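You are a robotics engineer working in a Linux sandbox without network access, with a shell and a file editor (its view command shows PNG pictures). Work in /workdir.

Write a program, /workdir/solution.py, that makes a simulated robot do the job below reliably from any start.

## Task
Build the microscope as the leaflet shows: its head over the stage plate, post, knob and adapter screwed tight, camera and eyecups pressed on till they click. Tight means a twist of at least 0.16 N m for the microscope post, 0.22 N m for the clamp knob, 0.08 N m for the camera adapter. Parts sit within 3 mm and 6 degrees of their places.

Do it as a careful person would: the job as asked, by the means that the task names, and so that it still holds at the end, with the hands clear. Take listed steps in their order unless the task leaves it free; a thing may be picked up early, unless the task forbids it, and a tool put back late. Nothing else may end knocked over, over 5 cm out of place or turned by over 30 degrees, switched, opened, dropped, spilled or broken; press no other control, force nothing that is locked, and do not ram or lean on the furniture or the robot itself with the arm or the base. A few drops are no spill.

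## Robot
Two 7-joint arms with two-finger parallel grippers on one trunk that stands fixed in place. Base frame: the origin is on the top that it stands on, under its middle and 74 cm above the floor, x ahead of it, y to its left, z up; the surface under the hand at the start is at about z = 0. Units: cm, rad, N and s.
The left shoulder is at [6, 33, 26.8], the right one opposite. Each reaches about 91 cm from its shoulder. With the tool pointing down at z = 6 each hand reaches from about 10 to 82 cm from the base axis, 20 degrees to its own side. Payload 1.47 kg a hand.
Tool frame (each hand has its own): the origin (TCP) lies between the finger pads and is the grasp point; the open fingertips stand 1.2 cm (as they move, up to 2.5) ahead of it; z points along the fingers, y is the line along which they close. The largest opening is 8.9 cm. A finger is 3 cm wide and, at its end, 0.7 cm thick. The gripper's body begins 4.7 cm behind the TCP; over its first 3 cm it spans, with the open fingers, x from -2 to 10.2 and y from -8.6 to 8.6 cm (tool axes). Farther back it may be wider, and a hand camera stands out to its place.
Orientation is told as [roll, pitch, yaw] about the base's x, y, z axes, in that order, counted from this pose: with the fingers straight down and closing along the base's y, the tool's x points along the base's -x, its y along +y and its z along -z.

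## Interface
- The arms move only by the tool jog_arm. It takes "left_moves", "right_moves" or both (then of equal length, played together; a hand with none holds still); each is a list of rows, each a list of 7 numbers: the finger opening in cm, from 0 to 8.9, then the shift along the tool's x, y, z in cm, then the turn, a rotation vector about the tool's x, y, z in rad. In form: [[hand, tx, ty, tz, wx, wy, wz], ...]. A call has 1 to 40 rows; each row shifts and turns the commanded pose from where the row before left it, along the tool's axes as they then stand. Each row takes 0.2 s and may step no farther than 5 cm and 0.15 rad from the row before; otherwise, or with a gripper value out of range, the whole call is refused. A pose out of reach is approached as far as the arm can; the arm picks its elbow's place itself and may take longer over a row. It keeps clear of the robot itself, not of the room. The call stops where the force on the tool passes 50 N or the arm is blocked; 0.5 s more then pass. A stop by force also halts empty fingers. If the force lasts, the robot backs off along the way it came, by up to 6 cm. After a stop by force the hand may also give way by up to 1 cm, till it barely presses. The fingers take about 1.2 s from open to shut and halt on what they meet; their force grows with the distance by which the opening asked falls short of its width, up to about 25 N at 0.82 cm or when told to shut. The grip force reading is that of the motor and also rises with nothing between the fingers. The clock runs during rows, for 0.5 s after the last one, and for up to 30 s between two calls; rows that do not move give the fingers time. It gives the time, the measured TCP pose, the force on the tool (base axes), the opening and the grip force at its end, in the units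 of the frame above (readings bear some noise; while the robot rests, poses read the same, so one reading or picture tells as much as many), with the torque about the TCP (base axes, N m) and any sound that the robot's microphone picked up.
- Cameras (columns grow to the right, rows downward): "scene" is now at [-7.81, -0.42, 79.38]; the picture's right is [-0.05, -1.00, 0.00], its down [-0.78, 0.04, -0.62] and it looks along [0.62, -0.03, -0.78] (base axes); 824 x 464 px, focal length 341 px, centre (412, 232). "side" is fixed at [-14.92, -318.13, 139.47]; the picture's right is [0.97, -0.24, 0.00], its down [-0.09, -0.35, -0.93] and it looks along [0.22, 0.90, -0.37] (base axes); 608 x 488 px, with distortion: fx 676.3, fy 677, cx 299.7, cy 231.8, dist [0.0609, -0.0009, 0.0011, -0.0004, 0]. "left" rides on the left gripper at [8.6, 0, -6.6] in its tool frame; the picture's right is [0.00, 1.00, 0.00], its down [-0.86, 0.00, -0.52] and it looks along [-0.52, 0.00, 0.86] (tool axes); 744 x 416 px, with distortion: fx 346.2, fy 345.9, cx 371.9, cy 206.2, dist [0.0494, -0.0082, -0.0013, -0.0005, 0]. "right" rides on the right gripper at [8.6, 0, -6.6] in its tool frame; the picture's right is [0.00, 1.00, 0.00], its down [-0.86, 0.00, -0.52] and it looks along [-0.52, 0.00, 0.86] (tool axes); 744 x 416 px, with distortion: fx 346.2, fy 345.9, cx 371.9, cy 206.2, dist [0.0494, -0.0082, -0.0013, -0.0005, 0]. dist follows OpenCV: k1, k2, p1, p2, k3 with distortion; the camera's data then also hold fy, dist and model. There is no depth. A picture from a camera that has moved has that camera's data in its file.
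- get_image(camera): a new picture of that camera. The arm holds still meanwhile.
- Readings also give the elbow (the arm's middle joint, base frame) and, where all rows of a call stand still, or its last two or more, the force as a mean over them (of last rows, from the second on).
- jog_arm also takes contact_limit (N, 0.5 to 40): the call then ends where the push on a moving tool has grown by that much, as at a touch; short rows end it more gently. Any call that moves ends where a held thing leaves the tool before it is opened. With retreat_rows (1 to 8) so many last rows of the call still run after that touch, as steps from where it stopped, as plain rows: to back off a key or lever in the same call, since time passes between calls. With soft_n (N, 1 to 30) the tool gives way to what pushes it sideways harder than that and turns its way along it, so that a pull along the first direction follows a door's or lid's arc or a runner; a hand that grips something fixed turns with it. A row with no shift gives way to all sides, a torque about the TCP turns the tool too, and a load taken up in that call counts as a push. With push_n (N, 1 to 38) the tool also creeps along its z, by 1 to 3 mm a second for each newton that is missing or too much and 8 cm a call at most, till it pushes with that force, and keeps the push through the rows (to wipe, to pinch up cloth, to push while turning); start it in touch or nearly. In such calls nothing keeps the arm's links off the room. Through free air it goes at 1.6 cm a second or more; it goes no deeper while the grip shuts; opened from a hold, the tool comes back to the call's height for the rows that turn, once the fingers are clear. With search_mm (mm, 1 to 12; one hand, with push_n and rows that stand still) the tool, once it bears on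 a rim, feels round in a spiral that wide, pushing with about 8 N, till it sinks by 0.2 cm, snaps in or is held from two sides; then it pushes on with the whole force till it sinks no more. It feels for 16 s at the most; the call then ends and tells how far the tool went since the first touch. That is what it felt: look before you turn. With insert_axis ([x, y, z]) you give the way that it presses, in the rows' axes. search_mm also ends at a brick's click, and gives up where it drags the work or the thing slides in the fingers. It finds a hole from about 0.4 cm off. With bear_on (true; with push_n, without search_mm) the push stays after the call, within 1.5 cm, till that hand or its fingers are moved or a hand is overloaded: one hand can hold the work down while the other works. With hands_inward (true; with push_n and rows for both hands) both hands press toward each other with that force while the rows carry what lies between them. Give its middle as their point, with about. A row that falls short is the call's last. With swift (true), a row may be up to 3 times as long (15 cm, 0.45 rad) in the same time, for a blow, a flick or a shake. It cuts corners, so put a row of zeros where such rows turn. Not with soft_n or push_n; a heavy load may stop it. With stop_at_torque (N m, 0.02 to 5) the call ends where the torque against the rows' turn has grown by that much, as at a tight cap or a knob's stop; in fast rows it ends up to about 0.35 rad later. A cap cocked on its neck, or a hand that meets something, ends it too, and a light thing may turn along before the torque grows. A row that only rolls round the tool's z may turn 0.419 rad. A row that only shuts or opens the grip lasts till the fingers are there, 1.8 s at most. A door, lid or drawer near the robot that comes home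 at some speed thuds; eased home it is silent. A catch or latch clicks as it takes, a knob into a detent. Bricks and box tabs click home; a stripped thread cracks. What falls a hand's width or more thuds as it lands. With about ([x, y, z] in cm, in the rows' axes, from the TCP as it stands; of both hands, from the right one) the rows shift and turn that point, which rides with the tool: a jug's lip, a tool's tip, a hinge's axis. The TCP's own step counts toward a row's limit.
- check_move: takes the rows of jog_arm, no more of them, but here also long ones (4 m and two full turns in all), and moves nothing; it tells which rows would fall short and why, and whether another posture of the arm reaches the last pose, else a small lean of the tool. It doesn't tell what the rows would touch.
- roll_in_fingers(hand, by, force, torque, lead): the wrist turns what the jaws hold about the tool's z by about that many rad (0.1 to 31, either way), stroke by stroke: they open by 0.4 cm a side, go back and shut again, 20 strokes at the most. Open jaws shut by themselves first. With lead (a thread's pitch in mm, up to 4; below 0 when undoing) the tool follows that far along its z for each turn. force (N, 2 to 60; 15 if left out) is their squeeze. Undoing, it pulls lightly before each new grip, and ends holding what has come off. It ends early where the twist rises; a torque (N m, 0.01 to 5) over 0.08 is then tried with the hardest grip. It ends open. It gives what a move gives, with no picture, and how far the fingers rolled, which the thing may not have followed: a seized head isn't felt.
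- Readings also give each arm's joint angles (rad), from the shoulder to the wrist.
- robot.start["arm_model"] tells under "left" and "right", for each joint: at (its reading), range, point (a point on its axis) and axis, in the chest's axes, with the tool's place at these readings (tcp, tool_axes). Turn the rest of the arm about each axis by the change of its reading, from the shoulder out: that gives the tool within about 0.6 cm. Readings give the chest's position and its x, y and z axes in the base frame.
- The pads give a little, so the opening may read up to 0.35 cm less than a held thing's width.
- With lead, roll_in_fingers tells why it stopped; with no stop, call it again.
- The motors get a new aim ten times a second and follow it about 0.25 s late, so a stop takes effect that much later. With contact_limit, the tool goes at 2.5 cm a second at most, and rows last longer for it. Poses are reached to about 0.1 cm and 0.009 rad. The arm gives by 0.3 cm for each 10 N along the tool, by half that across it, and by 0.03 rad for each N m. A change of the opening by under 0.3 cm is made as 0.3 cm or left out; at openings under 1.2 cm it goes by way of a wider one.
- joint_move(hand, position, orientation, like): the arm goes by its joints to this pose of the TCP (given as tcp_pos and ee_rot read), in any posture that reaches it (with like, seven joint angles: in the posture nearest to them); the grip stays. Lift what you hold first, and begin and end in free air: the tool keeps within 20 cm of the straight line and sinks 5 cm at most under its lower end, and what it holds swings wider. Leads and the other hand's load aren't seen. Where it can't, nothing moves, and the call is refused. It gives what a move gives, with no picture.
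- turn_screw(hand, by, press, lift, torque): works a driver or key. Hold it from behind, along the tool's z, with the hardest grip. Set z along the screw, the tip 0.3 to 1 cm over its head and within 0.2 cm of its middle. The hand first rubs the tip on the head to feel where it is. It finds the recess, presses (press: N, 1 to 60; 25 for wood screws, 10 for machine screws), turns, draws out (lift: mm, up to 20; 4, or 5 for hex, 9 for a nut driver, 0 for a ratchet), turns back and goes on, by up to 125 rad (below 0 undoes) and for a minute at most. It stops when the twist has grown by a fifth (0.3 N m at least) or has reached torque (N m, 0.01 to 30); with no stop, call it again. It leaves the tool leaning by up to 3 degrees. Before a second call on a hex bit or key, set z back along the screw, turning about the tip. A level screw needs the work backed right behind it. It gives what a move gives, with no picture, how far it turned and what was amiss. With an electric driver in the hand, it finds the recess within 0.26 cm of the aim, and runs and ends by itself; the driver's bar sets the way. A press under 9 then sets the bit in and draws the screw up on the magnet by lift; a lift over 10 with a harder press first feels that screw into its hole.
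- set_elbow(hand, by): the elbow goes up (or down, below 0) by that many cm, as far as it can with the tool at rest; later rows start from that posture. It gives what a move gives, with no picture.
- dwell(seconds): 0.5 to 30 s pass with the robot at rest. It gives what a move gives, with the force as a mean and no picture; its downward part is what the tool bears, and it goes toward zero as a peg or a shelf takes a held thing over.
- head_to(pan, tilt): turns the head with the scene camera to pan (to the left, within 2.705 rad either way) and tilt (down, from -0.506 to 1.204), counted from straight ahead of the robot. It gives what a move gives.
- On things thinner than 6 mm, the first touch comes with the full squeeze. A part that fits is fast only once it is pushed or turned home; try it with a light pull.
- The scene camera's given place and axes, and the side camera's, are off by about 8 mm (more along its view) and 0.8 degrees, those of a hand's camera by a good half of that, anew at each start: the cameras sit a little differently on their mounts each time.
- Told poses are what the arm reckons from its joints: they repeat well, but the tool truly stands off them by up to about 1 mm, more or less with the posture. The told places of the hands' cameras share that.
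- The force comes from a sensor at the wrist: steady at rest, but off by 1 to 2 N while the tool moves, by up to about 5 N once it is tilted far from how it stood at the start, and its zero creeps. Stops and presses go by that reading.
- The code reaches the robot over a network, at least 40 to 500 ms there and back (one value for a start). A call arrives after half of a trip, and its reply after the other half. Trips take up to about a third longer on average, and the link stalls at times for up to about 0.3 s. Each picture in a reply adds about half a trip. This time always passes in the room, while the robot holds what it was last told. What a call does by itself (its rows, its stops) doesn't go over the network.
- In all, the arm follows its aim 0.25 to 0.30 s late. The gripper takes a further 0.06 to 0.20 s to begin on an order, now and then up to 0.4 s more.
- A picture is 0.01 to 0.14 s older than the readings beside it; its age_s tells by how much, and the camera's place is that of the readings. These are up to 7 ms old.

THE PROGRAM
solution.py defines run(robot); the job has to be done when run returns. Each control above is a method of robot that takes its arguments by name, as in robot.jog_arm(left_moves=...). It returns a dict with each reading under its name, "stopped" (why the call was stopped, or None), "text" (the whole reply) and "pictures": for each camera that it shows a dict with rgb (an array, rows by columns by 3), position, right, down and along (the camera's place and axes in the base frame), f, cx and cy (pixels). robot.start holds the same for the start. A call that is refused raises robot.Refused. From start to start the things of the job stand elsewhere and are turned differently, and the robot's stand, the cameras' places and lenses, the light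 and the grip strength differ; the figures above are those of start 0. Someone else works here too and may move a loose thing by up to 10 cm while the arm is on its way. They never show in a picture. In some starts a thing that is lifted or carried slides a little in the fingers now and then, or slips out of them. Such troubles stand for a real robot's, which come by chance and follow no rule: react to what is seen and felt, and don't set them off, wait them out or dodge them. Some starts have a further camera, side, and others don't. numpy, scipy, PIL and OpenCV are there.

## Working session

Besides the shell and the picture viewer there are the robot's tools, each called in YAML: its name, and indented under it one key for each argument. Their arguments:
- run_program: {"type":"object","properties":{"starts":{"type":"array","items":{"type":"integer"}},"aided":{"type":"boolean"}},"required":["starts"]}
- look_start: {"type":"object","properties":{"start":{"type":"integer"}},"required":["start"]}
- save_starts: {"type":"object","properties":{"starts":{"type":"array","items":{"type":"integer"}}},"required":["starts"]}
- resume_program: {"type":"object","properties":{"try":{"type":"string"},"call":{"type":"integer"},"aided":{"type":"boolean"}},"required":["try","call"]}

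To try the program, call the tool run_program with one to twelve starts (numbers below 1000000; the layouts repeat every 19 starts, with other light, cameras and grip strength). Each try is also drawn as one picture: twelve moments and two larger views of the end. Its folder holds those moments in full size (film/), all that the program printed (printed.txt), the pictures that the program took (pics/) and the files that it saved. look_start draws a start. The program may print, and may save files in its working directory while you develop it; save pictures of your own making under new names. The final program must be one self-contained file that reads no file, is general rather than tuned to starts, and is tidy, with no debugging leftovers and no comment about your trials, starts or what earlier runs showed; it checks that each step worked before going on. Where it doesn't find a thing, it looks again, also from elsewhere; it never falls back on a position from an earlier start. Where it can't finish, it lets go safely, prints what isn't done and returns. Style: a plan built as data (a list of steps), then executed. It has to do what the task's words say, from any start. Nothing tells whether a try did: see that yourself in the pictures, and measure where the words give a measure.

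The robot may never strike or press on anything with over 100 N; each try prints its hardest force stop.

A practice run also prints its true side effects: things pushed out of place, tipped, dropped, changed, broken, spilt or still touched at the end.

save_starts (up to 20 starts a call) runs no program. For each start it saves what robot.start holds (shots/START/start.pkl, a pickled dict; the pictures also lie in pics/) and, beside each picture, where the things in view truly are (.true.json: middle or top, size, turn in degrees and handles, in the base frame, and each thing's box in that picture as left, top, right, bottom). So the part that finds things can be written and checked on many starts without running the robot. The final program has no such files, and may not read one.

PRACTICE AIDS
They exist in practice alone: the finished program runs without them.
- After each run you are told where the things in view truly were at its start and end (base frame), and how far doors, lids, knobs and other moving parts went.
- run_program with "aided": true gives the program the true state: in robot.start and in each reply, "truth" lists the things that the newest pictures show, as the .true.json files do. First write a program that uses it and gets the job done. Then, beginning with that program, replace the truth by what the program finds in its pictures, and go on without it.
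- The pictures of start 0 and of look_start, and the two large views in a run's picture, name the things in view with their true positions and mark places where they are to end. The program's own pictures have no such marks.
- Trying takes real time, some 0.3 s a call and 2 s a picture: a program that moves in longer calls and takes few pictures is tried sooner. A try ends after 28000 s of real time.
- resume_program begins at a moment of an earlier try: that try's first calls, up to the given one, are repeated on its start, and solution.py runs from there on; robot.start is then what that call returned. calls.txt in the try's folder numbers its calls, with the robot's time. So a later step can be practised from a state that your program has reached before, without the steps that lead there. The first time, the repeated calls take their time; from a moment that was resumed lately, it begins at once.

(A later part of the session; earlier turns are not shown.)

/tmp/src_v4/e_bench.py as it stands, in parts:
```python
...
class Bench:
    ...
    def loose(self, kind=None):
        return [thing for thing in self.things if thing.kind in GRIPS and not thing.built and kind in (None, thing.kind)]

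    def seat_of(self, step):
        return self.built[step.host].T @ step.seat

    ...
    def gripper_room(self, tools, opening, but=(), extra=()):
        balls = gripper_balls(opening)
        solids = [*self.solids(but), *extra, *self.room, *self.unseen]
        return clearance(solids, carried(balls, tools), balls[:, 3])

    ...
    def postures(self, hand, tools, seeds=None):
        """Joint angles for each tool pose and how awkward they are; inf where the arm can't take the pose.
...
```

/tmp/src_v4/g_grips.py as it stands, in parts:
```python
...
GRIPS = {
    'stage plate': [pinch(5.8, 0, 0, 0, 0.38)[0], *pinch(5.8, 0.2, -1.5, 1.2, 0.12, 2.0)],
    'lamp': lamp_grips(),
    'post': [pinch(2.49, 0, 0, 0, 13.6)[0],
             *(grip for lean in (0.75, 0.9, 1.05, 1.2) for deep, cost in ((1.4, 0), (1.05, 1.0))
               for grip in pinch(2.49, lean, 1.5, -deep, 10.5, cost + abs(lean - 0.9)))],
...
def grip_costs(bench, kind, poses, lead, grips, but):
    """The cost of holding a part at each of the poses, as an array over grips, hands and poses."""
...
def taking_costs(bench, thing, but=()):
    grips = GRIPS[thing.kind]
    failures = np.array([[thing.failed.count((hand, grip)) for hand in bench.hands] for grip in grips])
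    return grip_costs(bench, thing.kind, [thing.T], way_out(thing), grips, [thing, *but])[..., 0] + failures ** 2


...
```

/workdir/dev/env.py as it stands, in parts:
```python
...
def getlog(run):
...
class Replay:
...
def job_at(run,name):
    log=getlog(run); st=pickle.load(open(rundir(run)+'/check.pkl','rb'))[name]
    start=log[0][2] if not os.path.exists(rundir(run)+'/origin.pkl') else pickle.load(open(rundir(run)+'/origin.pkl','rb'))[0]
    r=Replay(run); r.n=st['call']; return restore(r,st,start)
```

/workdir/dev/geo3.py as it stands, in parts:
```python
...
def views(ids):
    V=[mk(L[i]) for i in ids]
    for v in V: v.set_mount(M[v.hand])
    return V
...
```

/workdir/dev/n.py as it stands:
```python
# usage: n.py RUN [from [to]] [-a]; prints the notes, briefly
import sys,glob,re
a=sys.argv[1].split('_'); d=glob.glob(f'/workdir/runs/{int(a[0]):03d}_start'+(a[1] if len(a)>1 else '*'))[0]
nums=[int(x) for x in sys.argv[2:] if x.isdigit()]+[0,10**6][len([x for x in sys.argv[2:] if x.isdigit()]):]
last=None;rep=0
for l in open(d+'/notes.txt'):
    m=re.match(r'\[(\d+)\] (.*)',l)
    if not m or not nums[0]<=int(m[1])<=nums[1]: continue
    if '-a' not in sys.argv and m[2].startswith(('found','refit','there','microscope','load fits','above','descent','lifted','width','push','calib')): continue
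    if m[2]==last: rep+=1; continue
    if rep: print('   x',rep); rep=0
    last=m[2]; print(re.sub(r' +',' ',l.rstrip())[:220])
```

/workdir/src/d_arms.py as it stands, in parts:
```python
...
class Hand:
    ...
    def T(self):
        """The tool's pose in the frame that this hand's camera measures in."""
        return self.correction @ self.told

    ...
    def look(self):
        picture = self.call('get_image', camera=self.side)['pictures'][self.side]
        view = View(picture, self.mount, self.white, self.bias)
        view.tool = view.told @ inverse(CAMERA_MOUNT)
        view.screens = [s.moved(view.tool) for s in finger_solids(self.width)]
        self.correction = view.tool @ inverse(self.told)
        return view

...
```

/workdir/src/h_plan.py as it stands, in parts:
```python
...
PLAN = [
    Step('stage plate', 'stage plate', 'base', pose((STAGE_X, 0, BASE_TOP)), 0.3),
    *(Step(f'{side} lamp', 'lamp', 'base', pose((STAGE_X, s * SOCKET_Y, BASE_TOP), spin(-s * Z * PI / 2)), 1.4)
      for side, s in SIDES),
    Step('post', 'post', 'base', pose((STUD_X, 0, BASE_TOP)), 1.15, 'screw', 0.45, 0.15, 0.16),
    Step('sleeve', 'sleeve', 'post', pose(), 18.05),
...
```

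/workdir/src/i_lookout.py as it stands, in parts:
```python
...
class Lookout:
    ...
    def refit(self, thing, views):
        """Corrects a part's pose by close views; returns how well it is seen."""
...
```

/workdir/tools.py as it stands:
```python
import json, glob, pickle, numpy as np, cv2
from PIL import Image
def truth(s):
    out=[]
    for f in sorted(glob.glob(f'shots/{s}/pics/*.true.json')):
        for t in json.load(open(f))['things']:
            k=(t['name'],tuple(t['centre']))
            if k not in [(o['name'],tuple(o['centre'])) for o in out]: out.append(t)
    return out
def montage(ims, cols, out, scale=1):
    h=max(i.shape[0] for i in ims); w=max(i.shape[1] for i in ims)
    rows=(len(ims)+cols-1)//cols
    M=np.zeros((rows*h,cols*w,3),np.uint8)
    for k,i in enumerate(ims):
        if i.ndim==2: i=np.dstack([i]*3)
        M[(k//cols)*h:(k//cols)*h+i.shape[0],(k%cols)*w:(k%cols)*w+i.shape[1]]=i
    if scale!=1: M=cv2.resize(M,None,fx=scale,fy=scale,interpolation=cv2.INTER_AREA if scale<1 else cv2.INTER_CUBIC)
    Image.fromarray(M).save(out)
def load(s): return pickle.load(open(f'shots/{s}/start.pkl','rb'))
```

```bash
cd /workdir && f() { python3 dev/n.py $1 $2 $3 -a | grep -v -E "load fits|there" | cut -c1-190; }; f 27_47 108 140; echo; f 27_47 332 365; echo; f 27_50 76 104; echo; f 27_51 132 160
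```

```text
[110] refit lamp [-0.13 -0.04 0.05] up [0.03 1. 0.04] 0.64
[110] leg lamp 3.70 left 5 [46.98 8.4 2.34] True
[114] refit lamp [0.01 0.08 0.08] up [0.01 1. 0.04] 0.60
[116] descent [ 0.03 -0.02 -0. ] [ 0. 0.5 -0.5]
[118] width 1.20 1.17 [0.2 0.4 0.2] 28.2
[119] lifted None 1.20 [-0.1 0.8 -0.8]
[120] load lamp [ 0.01 -0.01 0.01] [0. 0. 0.] sight 0.05 0.43
[121] STOP joint_move stopped (left hand): the held thing left the tool; the commanded pose is now the measured one
[121] TROUBLE the lamp has slipped stopped (left hand): the held thing left the tool; the commanded pose is now the measured one ['', '']
[132] seek lamp [[-0.84 0.54 0.07] / [57.26 18.04 1.48]] 0.40
[132] leg lamp 12.13 left 87 [47.32 37.22 0.65] False
[138] refit lamp [ 0.1 0.02 -0.09] up [-0.01 0.99 0.17] 0.35
[138] seek lamp [[-0.88 0.47 0.07] / [57.89 17.88 1.42]] 0.21
[138] leg lamp 11.75 left 87 [47.32 37.22 0.65] False

[332] refit focus arm [ 0.01 -0.08 0.04] up [-0. -0.01 1. ] 0.42
[332] seek focus arm [[ 0. 0.01 1. ] / [ 35.87 -13.56 0.79]] 0.42
[332] leg focus arm 1.15 left 4 [38.67 1.98 13.27] True
[337] refit focus arm [0.01 0.05 0.02] up [-0. -0. 1.] 0.44
[339] descent [ 0.05 0.05 -0.06] [-0.3 0.4 0. ]
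[341] width 6.80 6.82 [-1.2 1.4 1.9] 27.5
[342] STOP jog_arm stopped in row 7 (left hand): the held thing left the tool; the commanded pose is now the measured one
[342] TROUBLE the focus arm has slipped stopped in row 7 (left hand): the held thing left the tool; the commanded pose is now the measured one ['', '']
[353] seek focus arm [[ 0.01 0. 1. ] / [ 35.36 -13.45 0.83]] 0.50
[353] leg focus arm 1.59 right 5 [38.67 1.98 13.27] True
[359] refit focus arm [ 0.06 0.01 -0.07] up [-0.01 -0. 1. ] 0.46
[359] leg focus arm 1.59 right 5 [38.67 1.98 13.27] True
[362] refit focus arm [-0. 0.04 0.01] up [-0.01 -0. 1. ] 0.34
[364] descent [0.03 0.03 0.02] [0.5 0.1 0.7]

[79] refit lamp [ 0.02 -0.01 0.02] up [0.07 1. 0.02] 0.51
[81] descent [-0.07 -0.04 0.04] [-0.4 0.2 0.1]
[83] width 1.21 1.17 [-0.5 0.1 0. ] 27.4
[84] STOP jog_arm stopped in row 7 (right hand): the held thing left the tool; the commanded pose is now the measured one
[84] TROUBLE the lamp has slipped stopped in row 7 (right hand): the held thing left the tool; the commanded pose is now the measured one ['', '']
[94] seek lamp [[ -0.9 -0.43 0.04] / [ 58.29 -25.33 1.41]] 0.64
[94] leg lamp 13.65 right 23 [34.2 33.16 0.65] False
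[99] refit lamp [-0.02 0.01 -0.11] up [0.03 1. 0.03] 0.54
[99] leg lamp 13.78 right 9 [34.99 37.03 0.65] False
[104] refit lamp [-0.02 0.02 -0.01] up [0.35 0.93 0.04] 0.66
[104] leg lamp 14.35 right 37 [ 53.27 -36.4 0.65] False

[133] refit lamp [ 0.01 -0.02 0.01] up [0.06 1. 0.02] 0.58
[133] leg lamp 8.46 right 20 [41.71 19.2 1.35] False
[135] refit lamp [-0.04 -0.02 0.01] up [0.08 1. 0.02] 0.53
[137] descent [ 0.03 0.06 -0.05] [-0.6 -0.5 0.5]
[139] width 1.21 1.17 [-0.5 -0.4 0.8] 26.0
[140] STOP jog_arm stopped in row 7 (right hand): the held thing left the tool; the commanded pose is now the measured one
[140] TROUBLE the lamp has slipped stopped in row 7 (right hand): the held thing left the tool; the commanded pose is now the measured one ['', '']
[150] seek lamp [[ -0.14 0.99 0.1 ] / [ 59.48 -39.88 1.23]] 0.54
[150] leg lamp 7.16 right 13 [33.7 36.21 0.65] False
[154] refit lamp [0.06 0.01 0.18] up [0.05 1. 0.02] 0.51
[154] leg lamp 7.12 right 23 [41.71 19.2 1.35] False
[157] refit lamp [ 0.06 -0.04 0.08] up [-0.02 1. 0.02] 0.49
[159] descent [-0.04 0.01 -0.02] [ 0. -0.3 0.2]
[160] width 1.21 1.17 [ 0.1 -0.1 0.2] 26.2
```

```bash
cd /workdir && cat > dev/t25.py <<'E'
from env import *
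job=job_at('27_49','right lamp'); b=job.bench; th=b.loose('lamp')[0]; print(th.T)
for k in range(2):
    tc=taking_costs(b,th); print('taking',np.sort(tc.min(1))[:6],np.argsort(tc.min(1))[:6])
    step=PLAN[2]; goal=b.seat_of(step); lv=grip_costs(b,'lamp',[goal],goal[:3,2]*step.lead,GRIPS['lamp'],[th])[...,0]; print('leaving',np.sort(lv.min(1))[:6])
    tools=np.array([th.T@g.T for g in GRIPS['lamp']]); 
    room=np.array([b.gripper_room(t[None],g.width,[th])[0] for t,g in zip(tools,GRIPS['lamp'])]); ro=np.array([b.gripper_room(t[None],g.width+.8,[th])[0] for t,g in zip(tools,GRIPS['lamp'])])
    for i in np.argsort(-ro)[:10]: print(i,GRIPS['lamp'][i].width,GRIPS['lamp'][i].roll,'%.2f %.2f'%(room[i],ro[i]),tools[i][:3,2],tools[i][:3,3],[b.postures(h,tools[i][None])[1] for h in b.hands])
    if k==0:
        h=b.hands[0]; log=getlog('27_49'); views=[]
        for n in (130,133):
            r=Replay('27_49'); r.n=n-1; h=b.hands[log[n][1]['camera']=='right']; h.robot=r; h.readings.update(log[n-1][2]); views.append(h.look())
        job.lookout.refit(th,views); print(th.T)
E
cd dev && python3 t25.py
```

```text
[[ -0.83   0.43  -0.36  69.97]
 [ -0.33   0.15   0.93 -19.28]
 [  0.45   0.89   0.02   0.88]
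 [  0.     0.     0.     1.  ]]
taking [inf inf inf inf inf inf] [0 1 2 3 4 5]
leaving [0.59 0.64 1.38 1.51 1.95 2.03]
180 2.58 0.0 0.53 0.54 [-0.43 -0.15 -0.89] [ 66.54 -13.05   3.93] [array([inf]), array([inf])]
181 2.58 0.0 0.53 0.54 [-0.43 -0.15 -0.89] [ 66.54 -13.05   3.93] [array([inf]), array([inf])]
68 1.17 0.0 0.71 0.53 [-0.56  0.43 -0.71] [ 70.57 -17.01   3.66] [array([inf]), array([inf])]
69 1.17 0.0 0.71 0.53 [-0.56  0.43 -0.71] [ 70.57 -17.01   3.66] [array([inf]), array([inf])]
51 1.17 0.0 0.69 0.51 [-0.16 -0.63 -0.76] [ 70.67 -17.26   3.66] [array([inf]), array([inf])]
50 1.17 0.0 0.69 0.51 [-0.16 -0.63 -0.76] [ 70.67 -17.26   3.66] [array([inf]), array([inf])]
66 1.17 0.0 0.69 0.50 [-0.56  0.43 -0.71] [ 71.04 -18.23   3.64] [array([inf]), array([inf])]
67 1.17 0.0 0.69 0.50 [-0.56  0.43 -0.71] [ 71.04 -18.23   3.64] [array([inf]), array([inf])]
53 1.17 0.0 0.68 0.49 [-0.31 -0.39 -0.87] [ 70.32 -16.49   3.58] [array([inf]), array([inf])]
52 1.17 0.0 0.68 0.49 [-0.31 -0.39 -0.87] [ 70.32 -16.49   3.58] [array([inf]), array([inf])]
refit lamp [-0.51 -0.25 -0.01] up [0.45 0.89 0.01] 0.65
[[ -0.85   0.43  -0.32  69.45]
 [ -0.28   0.14   0.95 -19.54]
 [  0.45   0.89   0.01   0.87]
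 [  0.     0.     0.     1.  ]]
taking [inf inf inf inf inf inf] [0 1 2 3 4 5]
leaving [0.59 0.64 1.38 1.51 1.95 2.03]
68 1.17 0.0 0.68 0.50 [-0.53  0.45 -0.72] [ 70.15 -17.27   3.63] [array([inf]), array([inf])]
69 1.17 0.0 0.68 0.50 [-0.53  0.45 -0.72] [ 70.15 -17.27   3.63] [array([inf]), array([inf])]
66 1.17 0.0 0.67 0.49 [-0.53  0.45 -0.72] [ 70.56 -18.51   3.63] [array([inf]), array([inf])]
67 1.17 0.0 0.67 0.49 [-0.53  0.45 -0.72] [ 70.56 -18.51   3.63] [array([inf]), array([inf])]
51 1.17 0.0 0.67 0.49 [-0.19 -0.63 -0.76] [ 70.24 -17.52   3.64] [array([inf]), array([inf])]
50 1.17 0.0 0.67 0.49 [-0.19 -0.63 -0.76] [ 70.24 -17.52   3.64] [array([inf]), array([inf])]
53 1.17 0.0 0.64 0.46 [-0.33 -0.38 -0.86] [ 69.93 -16.74   3.55] [array([inf]), array([inf])]
52 1.17 0.0 0.64 0.46 [-0.33 -0.38 -0.86] [ 69.93 -16.74   3.55] [array([inf]), array([inf])]
65 1.17 0.0 0.64 0.45 [-0.5   0.13 -0.86] [ 69.89 -16.61   3.56] [array([inf]), array([inf])]
64 1.17 0.0 0.64 0.45 [-0.5   0.13 -0.86] [ 69.89 -16.61   3.56] [array([inf]), array([inf])]
```

```bash
cd /workdir
cat src/a_geometry.py
```

```text
"""Builds the stereo microscope that the leaflet shows, step by step.

Every part has a solid model. The models are fitted to the edges in the hand cameras' pictures, and the
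same solids keep the arms clear of things. Lengths are in cm, angles in rad, poses are 4x4 matrices.
"""
import math
from contextlib import contextmanager, suppress
from dataclasses import dataclass, field
from functools import cache

import cv2
import numpy as np
from scipy.sparse.csgraph import shortest_path
from scipy.spatial.transform import Rotation

# ---------------------------------------------------------------- geometry

PI = math.pi
X, Y, Z = np.eye(3)
TOOL_DOWN = np.diag([-1.0, 1.0, -1.0])


def unit(v):
    v = np.asarray(v, float)
    return v / np.maximum(np.linalg.norm(v, axis=-1, keepdims=True), 1e-12)


def spin(vector):
    return Rotation.from_rotvec(vector).as_matrix()


def spin_vector(matrix):
    return Rotation.from_matrix(matrix).as_rotvec()


def angle_between(a, b):
    return math.acos(float(np.clip(unit(a) @ unit(b), -1, 1)))


def wrapped(angle):
    return (angle + PI) % (2 * PI) - PI


def pose(at=(0, 0, 0), axes=None):
    T = np.eye(4)
    T[:3, 3] = at
    if axes is not None:
        T[:3, :3] = axes
    return T


def turned(vector):
    return pose(axes=spin(vector))


def shifted(T, by):
    return pose(by) @ T


def inverse(T):
    return pose(-T[:3, :3].T @ T[:3, 3], T[:3, :3].T)


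def apply(T, points):
    return np.asarray(points, float) @ T[:3, :3].T + T[:3, 3]


def yaw_of(T):
    return math.atan2(T[1, 0], T[0, 0])


def swing(a, b):
    """The shortest turn that takes direction a to direction b."""
    axis = np.cross(a, b)
    if np.linalg.norm(axis) < 1e-9:
        axis = np.cross(a, X if abs(unit(a)[0]) < 0.9 else Y)
    return spin(unit(axis) * angle_between(a, b))


def between(A, B, share):
    turn = spin_vector(A[:3, :3].T @ B[:3, :3])
    return pose(A[:3, 3] + share * (B[:3, 3] - A[:3, 3]), A[:3, :3] @ spin(share * turn))


def gap(A, B):
    """Distance and angle between two poses."""
    return np.linalg.norm(A[:3, 3] - B[:3, 3]), np.linalg.norm(spin_vector(A[:3, :3].T @ B[:3, :3]))


class Solid:
    """A prism along its own z whose section is a rounded rectangle; hollow where it has a wall.

    It widens by `taper` for each cm along z. A `smooth` solid shows no crease against its own colour.
    """

    def __init__(self, colour, T, half, corner=0.0, wall=0.0, taper=0.0, smooth=False):
        self.colour, self.T, self.half, self.corner, self.wall = colour, T, np.array(half, float), corner, wall
        self.taper, self.smooth = taper, smooth
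        self.back = inverse(T)
        count = 36 if corner else 4
        angles = np.arange(count) * 2 * PI / count
        self.normals = np.c_[np.cos(angles), np.sin(angles)]
        self.offsets = np.abs(self.normals) @ (self.half[:2] - corner) + corner

    def outline(self, inset=0.0):
        """The section's corners; corner i lies between side i and side i + 1."""
        sides = np.stack([self.normals, np.roll(self.normals, -1, 0)], 1)
        offsets = np.stack([self.offsets, np.roll(self.offsets, -1)], 1) - inset
        return np.linalg.solve(sides, offsets[..., None])[..., 0]

    def rims(self, inset=0.0):
        """The corners of its two ends."""
        return np.array([np.c_[self.outline(inset - self.taper * z), np.full(len(self.normals), z)]
                         for z in (-self.half[2], self.half[2])])

    def distance(self, points):
        p = np.abs(apply(self.back, points))
        q = p[..., :2] - (self.half[:2] - self.corner)
        side = np.linalg.norm(np.maximum(q, 0), axis=-1) + np.minimum(q.max(-1), 0) - self.corner
        if self.wall:
            side = np.maximum(side, -side - self.wall)
        end = p[..., 2] - self.half[2]
        return np.hypot(np.maximum(side, 0), np.maximum(end, 0)) + np.minimum(np.maximum(side, end), 0)

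    def hit(self, eye, rays):
        """How far along each ray the solid is met (inf for a miss), and its outward normal there."""
        o, d = apply(self.back, eye), rays @ self.back[:3, :3].T
        faces = np.c_[self.normals, np.full(len(self.normals), -self.taper)]
        rate = d @ faces.T
        rate[np.abs(rate) < 1e-9] = 1e-9
        rise = np.where(np.abs(d[:, 2]) < 1e-9, 1e-9, d[:, 2])

        def span(inset):
            t = (self.offsets - inset - faces @ o) / rate
            enter, leave = np.where(rate < 0, t, -np.inf), np.where(rate > 0, t, np.inf)
            return enter.max(1), leave.min(1), faces[enter.argmax(1)], -faces[leave.argmin(1)]

        enter, leave, normal, _ = span(0.0)
        ends = (np.array([[-1.0], [1.0]]) * self.half[2] - o[2]) / rise
        normal = np.where((ends.min(0) > enter)[:, None], -np.sign(rise)[:, None] * Z, normal)
        enter, leave = np.maximum(enter, ends.min(0)), np.minimum(leave, ends.max(0))
        if self.wall:
            bore_enter, bore_leave, _, bore_normal = span(self.wall)
            hollow = (bore_enter < enter) & (enter < bore_leave)
            enter, normal = np.where(hollow, bore_leave, enter), np.where(hollow[:, None], bore_normal, normal)
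        return np.where((enter < leave) & (enter > 0), enter, np.inf), normal @ self.T[:3, :3].T

    def edges(self, eye, spacing):
        """Points on the rims, creases and outlines that an eye may see, and the edges' directions."""
        starts, ends, eye = [], [], apply(self.back, eye)
        for inset in (0.0, self.wall) if self.wall else (0.0,):
            for rim in self.rims(inset):
                starts.append(rim)
                ends.append(np.roll(rim, -1, 0))
        facing = self.normals @ eye[:2] > self.offsets + self.taper * eye[2]
        low, high = self.rims()[:, (facing != np.roll(facing, -1)) | (self.corner == 0)]
        starts.append(low)
        ends.append(high)
        starts, steps = np.vstack(starts), np.vstack(ends) - np.vstack(starts)
        reach = np.r_[0, np.cumsum(np.linalg.norm(steps, axis=1))]
        marks = np.arange(spacing / 2, reach[-1], spacing)
        i = np.searchsorted(reach, marks) - 1
        points = starts[i] + steps[i] * ((marks - reach[i]) / (reach[i + 1] - reach[i]))[:, None]
        return apply(self.T, points), unit(steps[i]) @ self.T[:3, :3].T

    def moved(self, T):
        return Solid(self.colour, T @ self.T, self.half, self.corner, self.wall, self.taper, self.smooth)

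    def filled(self):
        return Solid(self.colour, self.T, self.half, self.corner)


def block(colour, x, y, z, corner=0.0, wall=0.0, T=np.eye(4)):
    """A solid between the limits x, y and z of the frame T."""
    limits = np.array([x, y, z], float)
    return Solid(colour, T @ pose(limits.mean(1)), (limits[:, 1] - limits[:, 0]) / 2, corner, wall)


def rod(colour, start, end, radius, bore=0.0):
    """A round solid; start and end are points, or heights on the z axis."""
    start, end = (np.array(p, float) if np.ndim(p) else p * Z for p in (start, end))
    half = (radius, radius, np.linalg.norm(end - start) / 2)
    return Solid(colour, pose((start + end) / 2, swing(Z, end - start)), half, radius, radius - bore if bore else 0.0)


def bend(colour, *knots):
    """Smooth round solids through knots in the xz plane, each given as x, z and radius."""
    solids = []
    for (x0, z0, r0), (x1, z1, r1) in zip(knots, knots[1:]):
        shape = rod(colour, (x0, 0, z0), (x1, 0, z1), (r0 + r1) / 2)
        solids.append(Solid(colour, shape.T, shape.half, shape.corner, 0.0, (r1 - r0) / (2 * shape.half[2]), True))
    return solids


def first_hit(solids, eye, rays):
    """Depth, normal and index of the nearest solid along each ray (index -1 for none)."""
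    depth, normal, index = np.full(len(rays), np.inf), np.zeros((len(rays), 3)), np.full(len(rays), -1)
    for i, solid in enumerate(solids):
        to = solid.T[:3, 3] - eye
        near = np.flatnonzero(to @ to - (rays @ to) ** 2 <= solid.half @ solid.half)
        if len(near):
            t, n = solid.hit(eye, rays[near])
            nearer = t < depth[near]
            near = near[nearer]
            depth[near], normal[near], index[near] = t[nearer], n[nearer], i
    return depth, normal, index
```

```bash
cd /workdir && ls && wc -l src/*.py
```

```text
build.py
dev
pics
runs
shots
solution.py
src
start0
tools.py
   207 src/a_geometry.py
    83 src/b_parts.py
   283 src/c_vision.py
   264 src/d_arms.py
   190 src/e_bench.py
   142 src/f_survey.py
   267 src/g_grips.py
    58 src/h_plan.py
   298 src/i_lookout.py
   369 src/j_job.py
  2161 total
```

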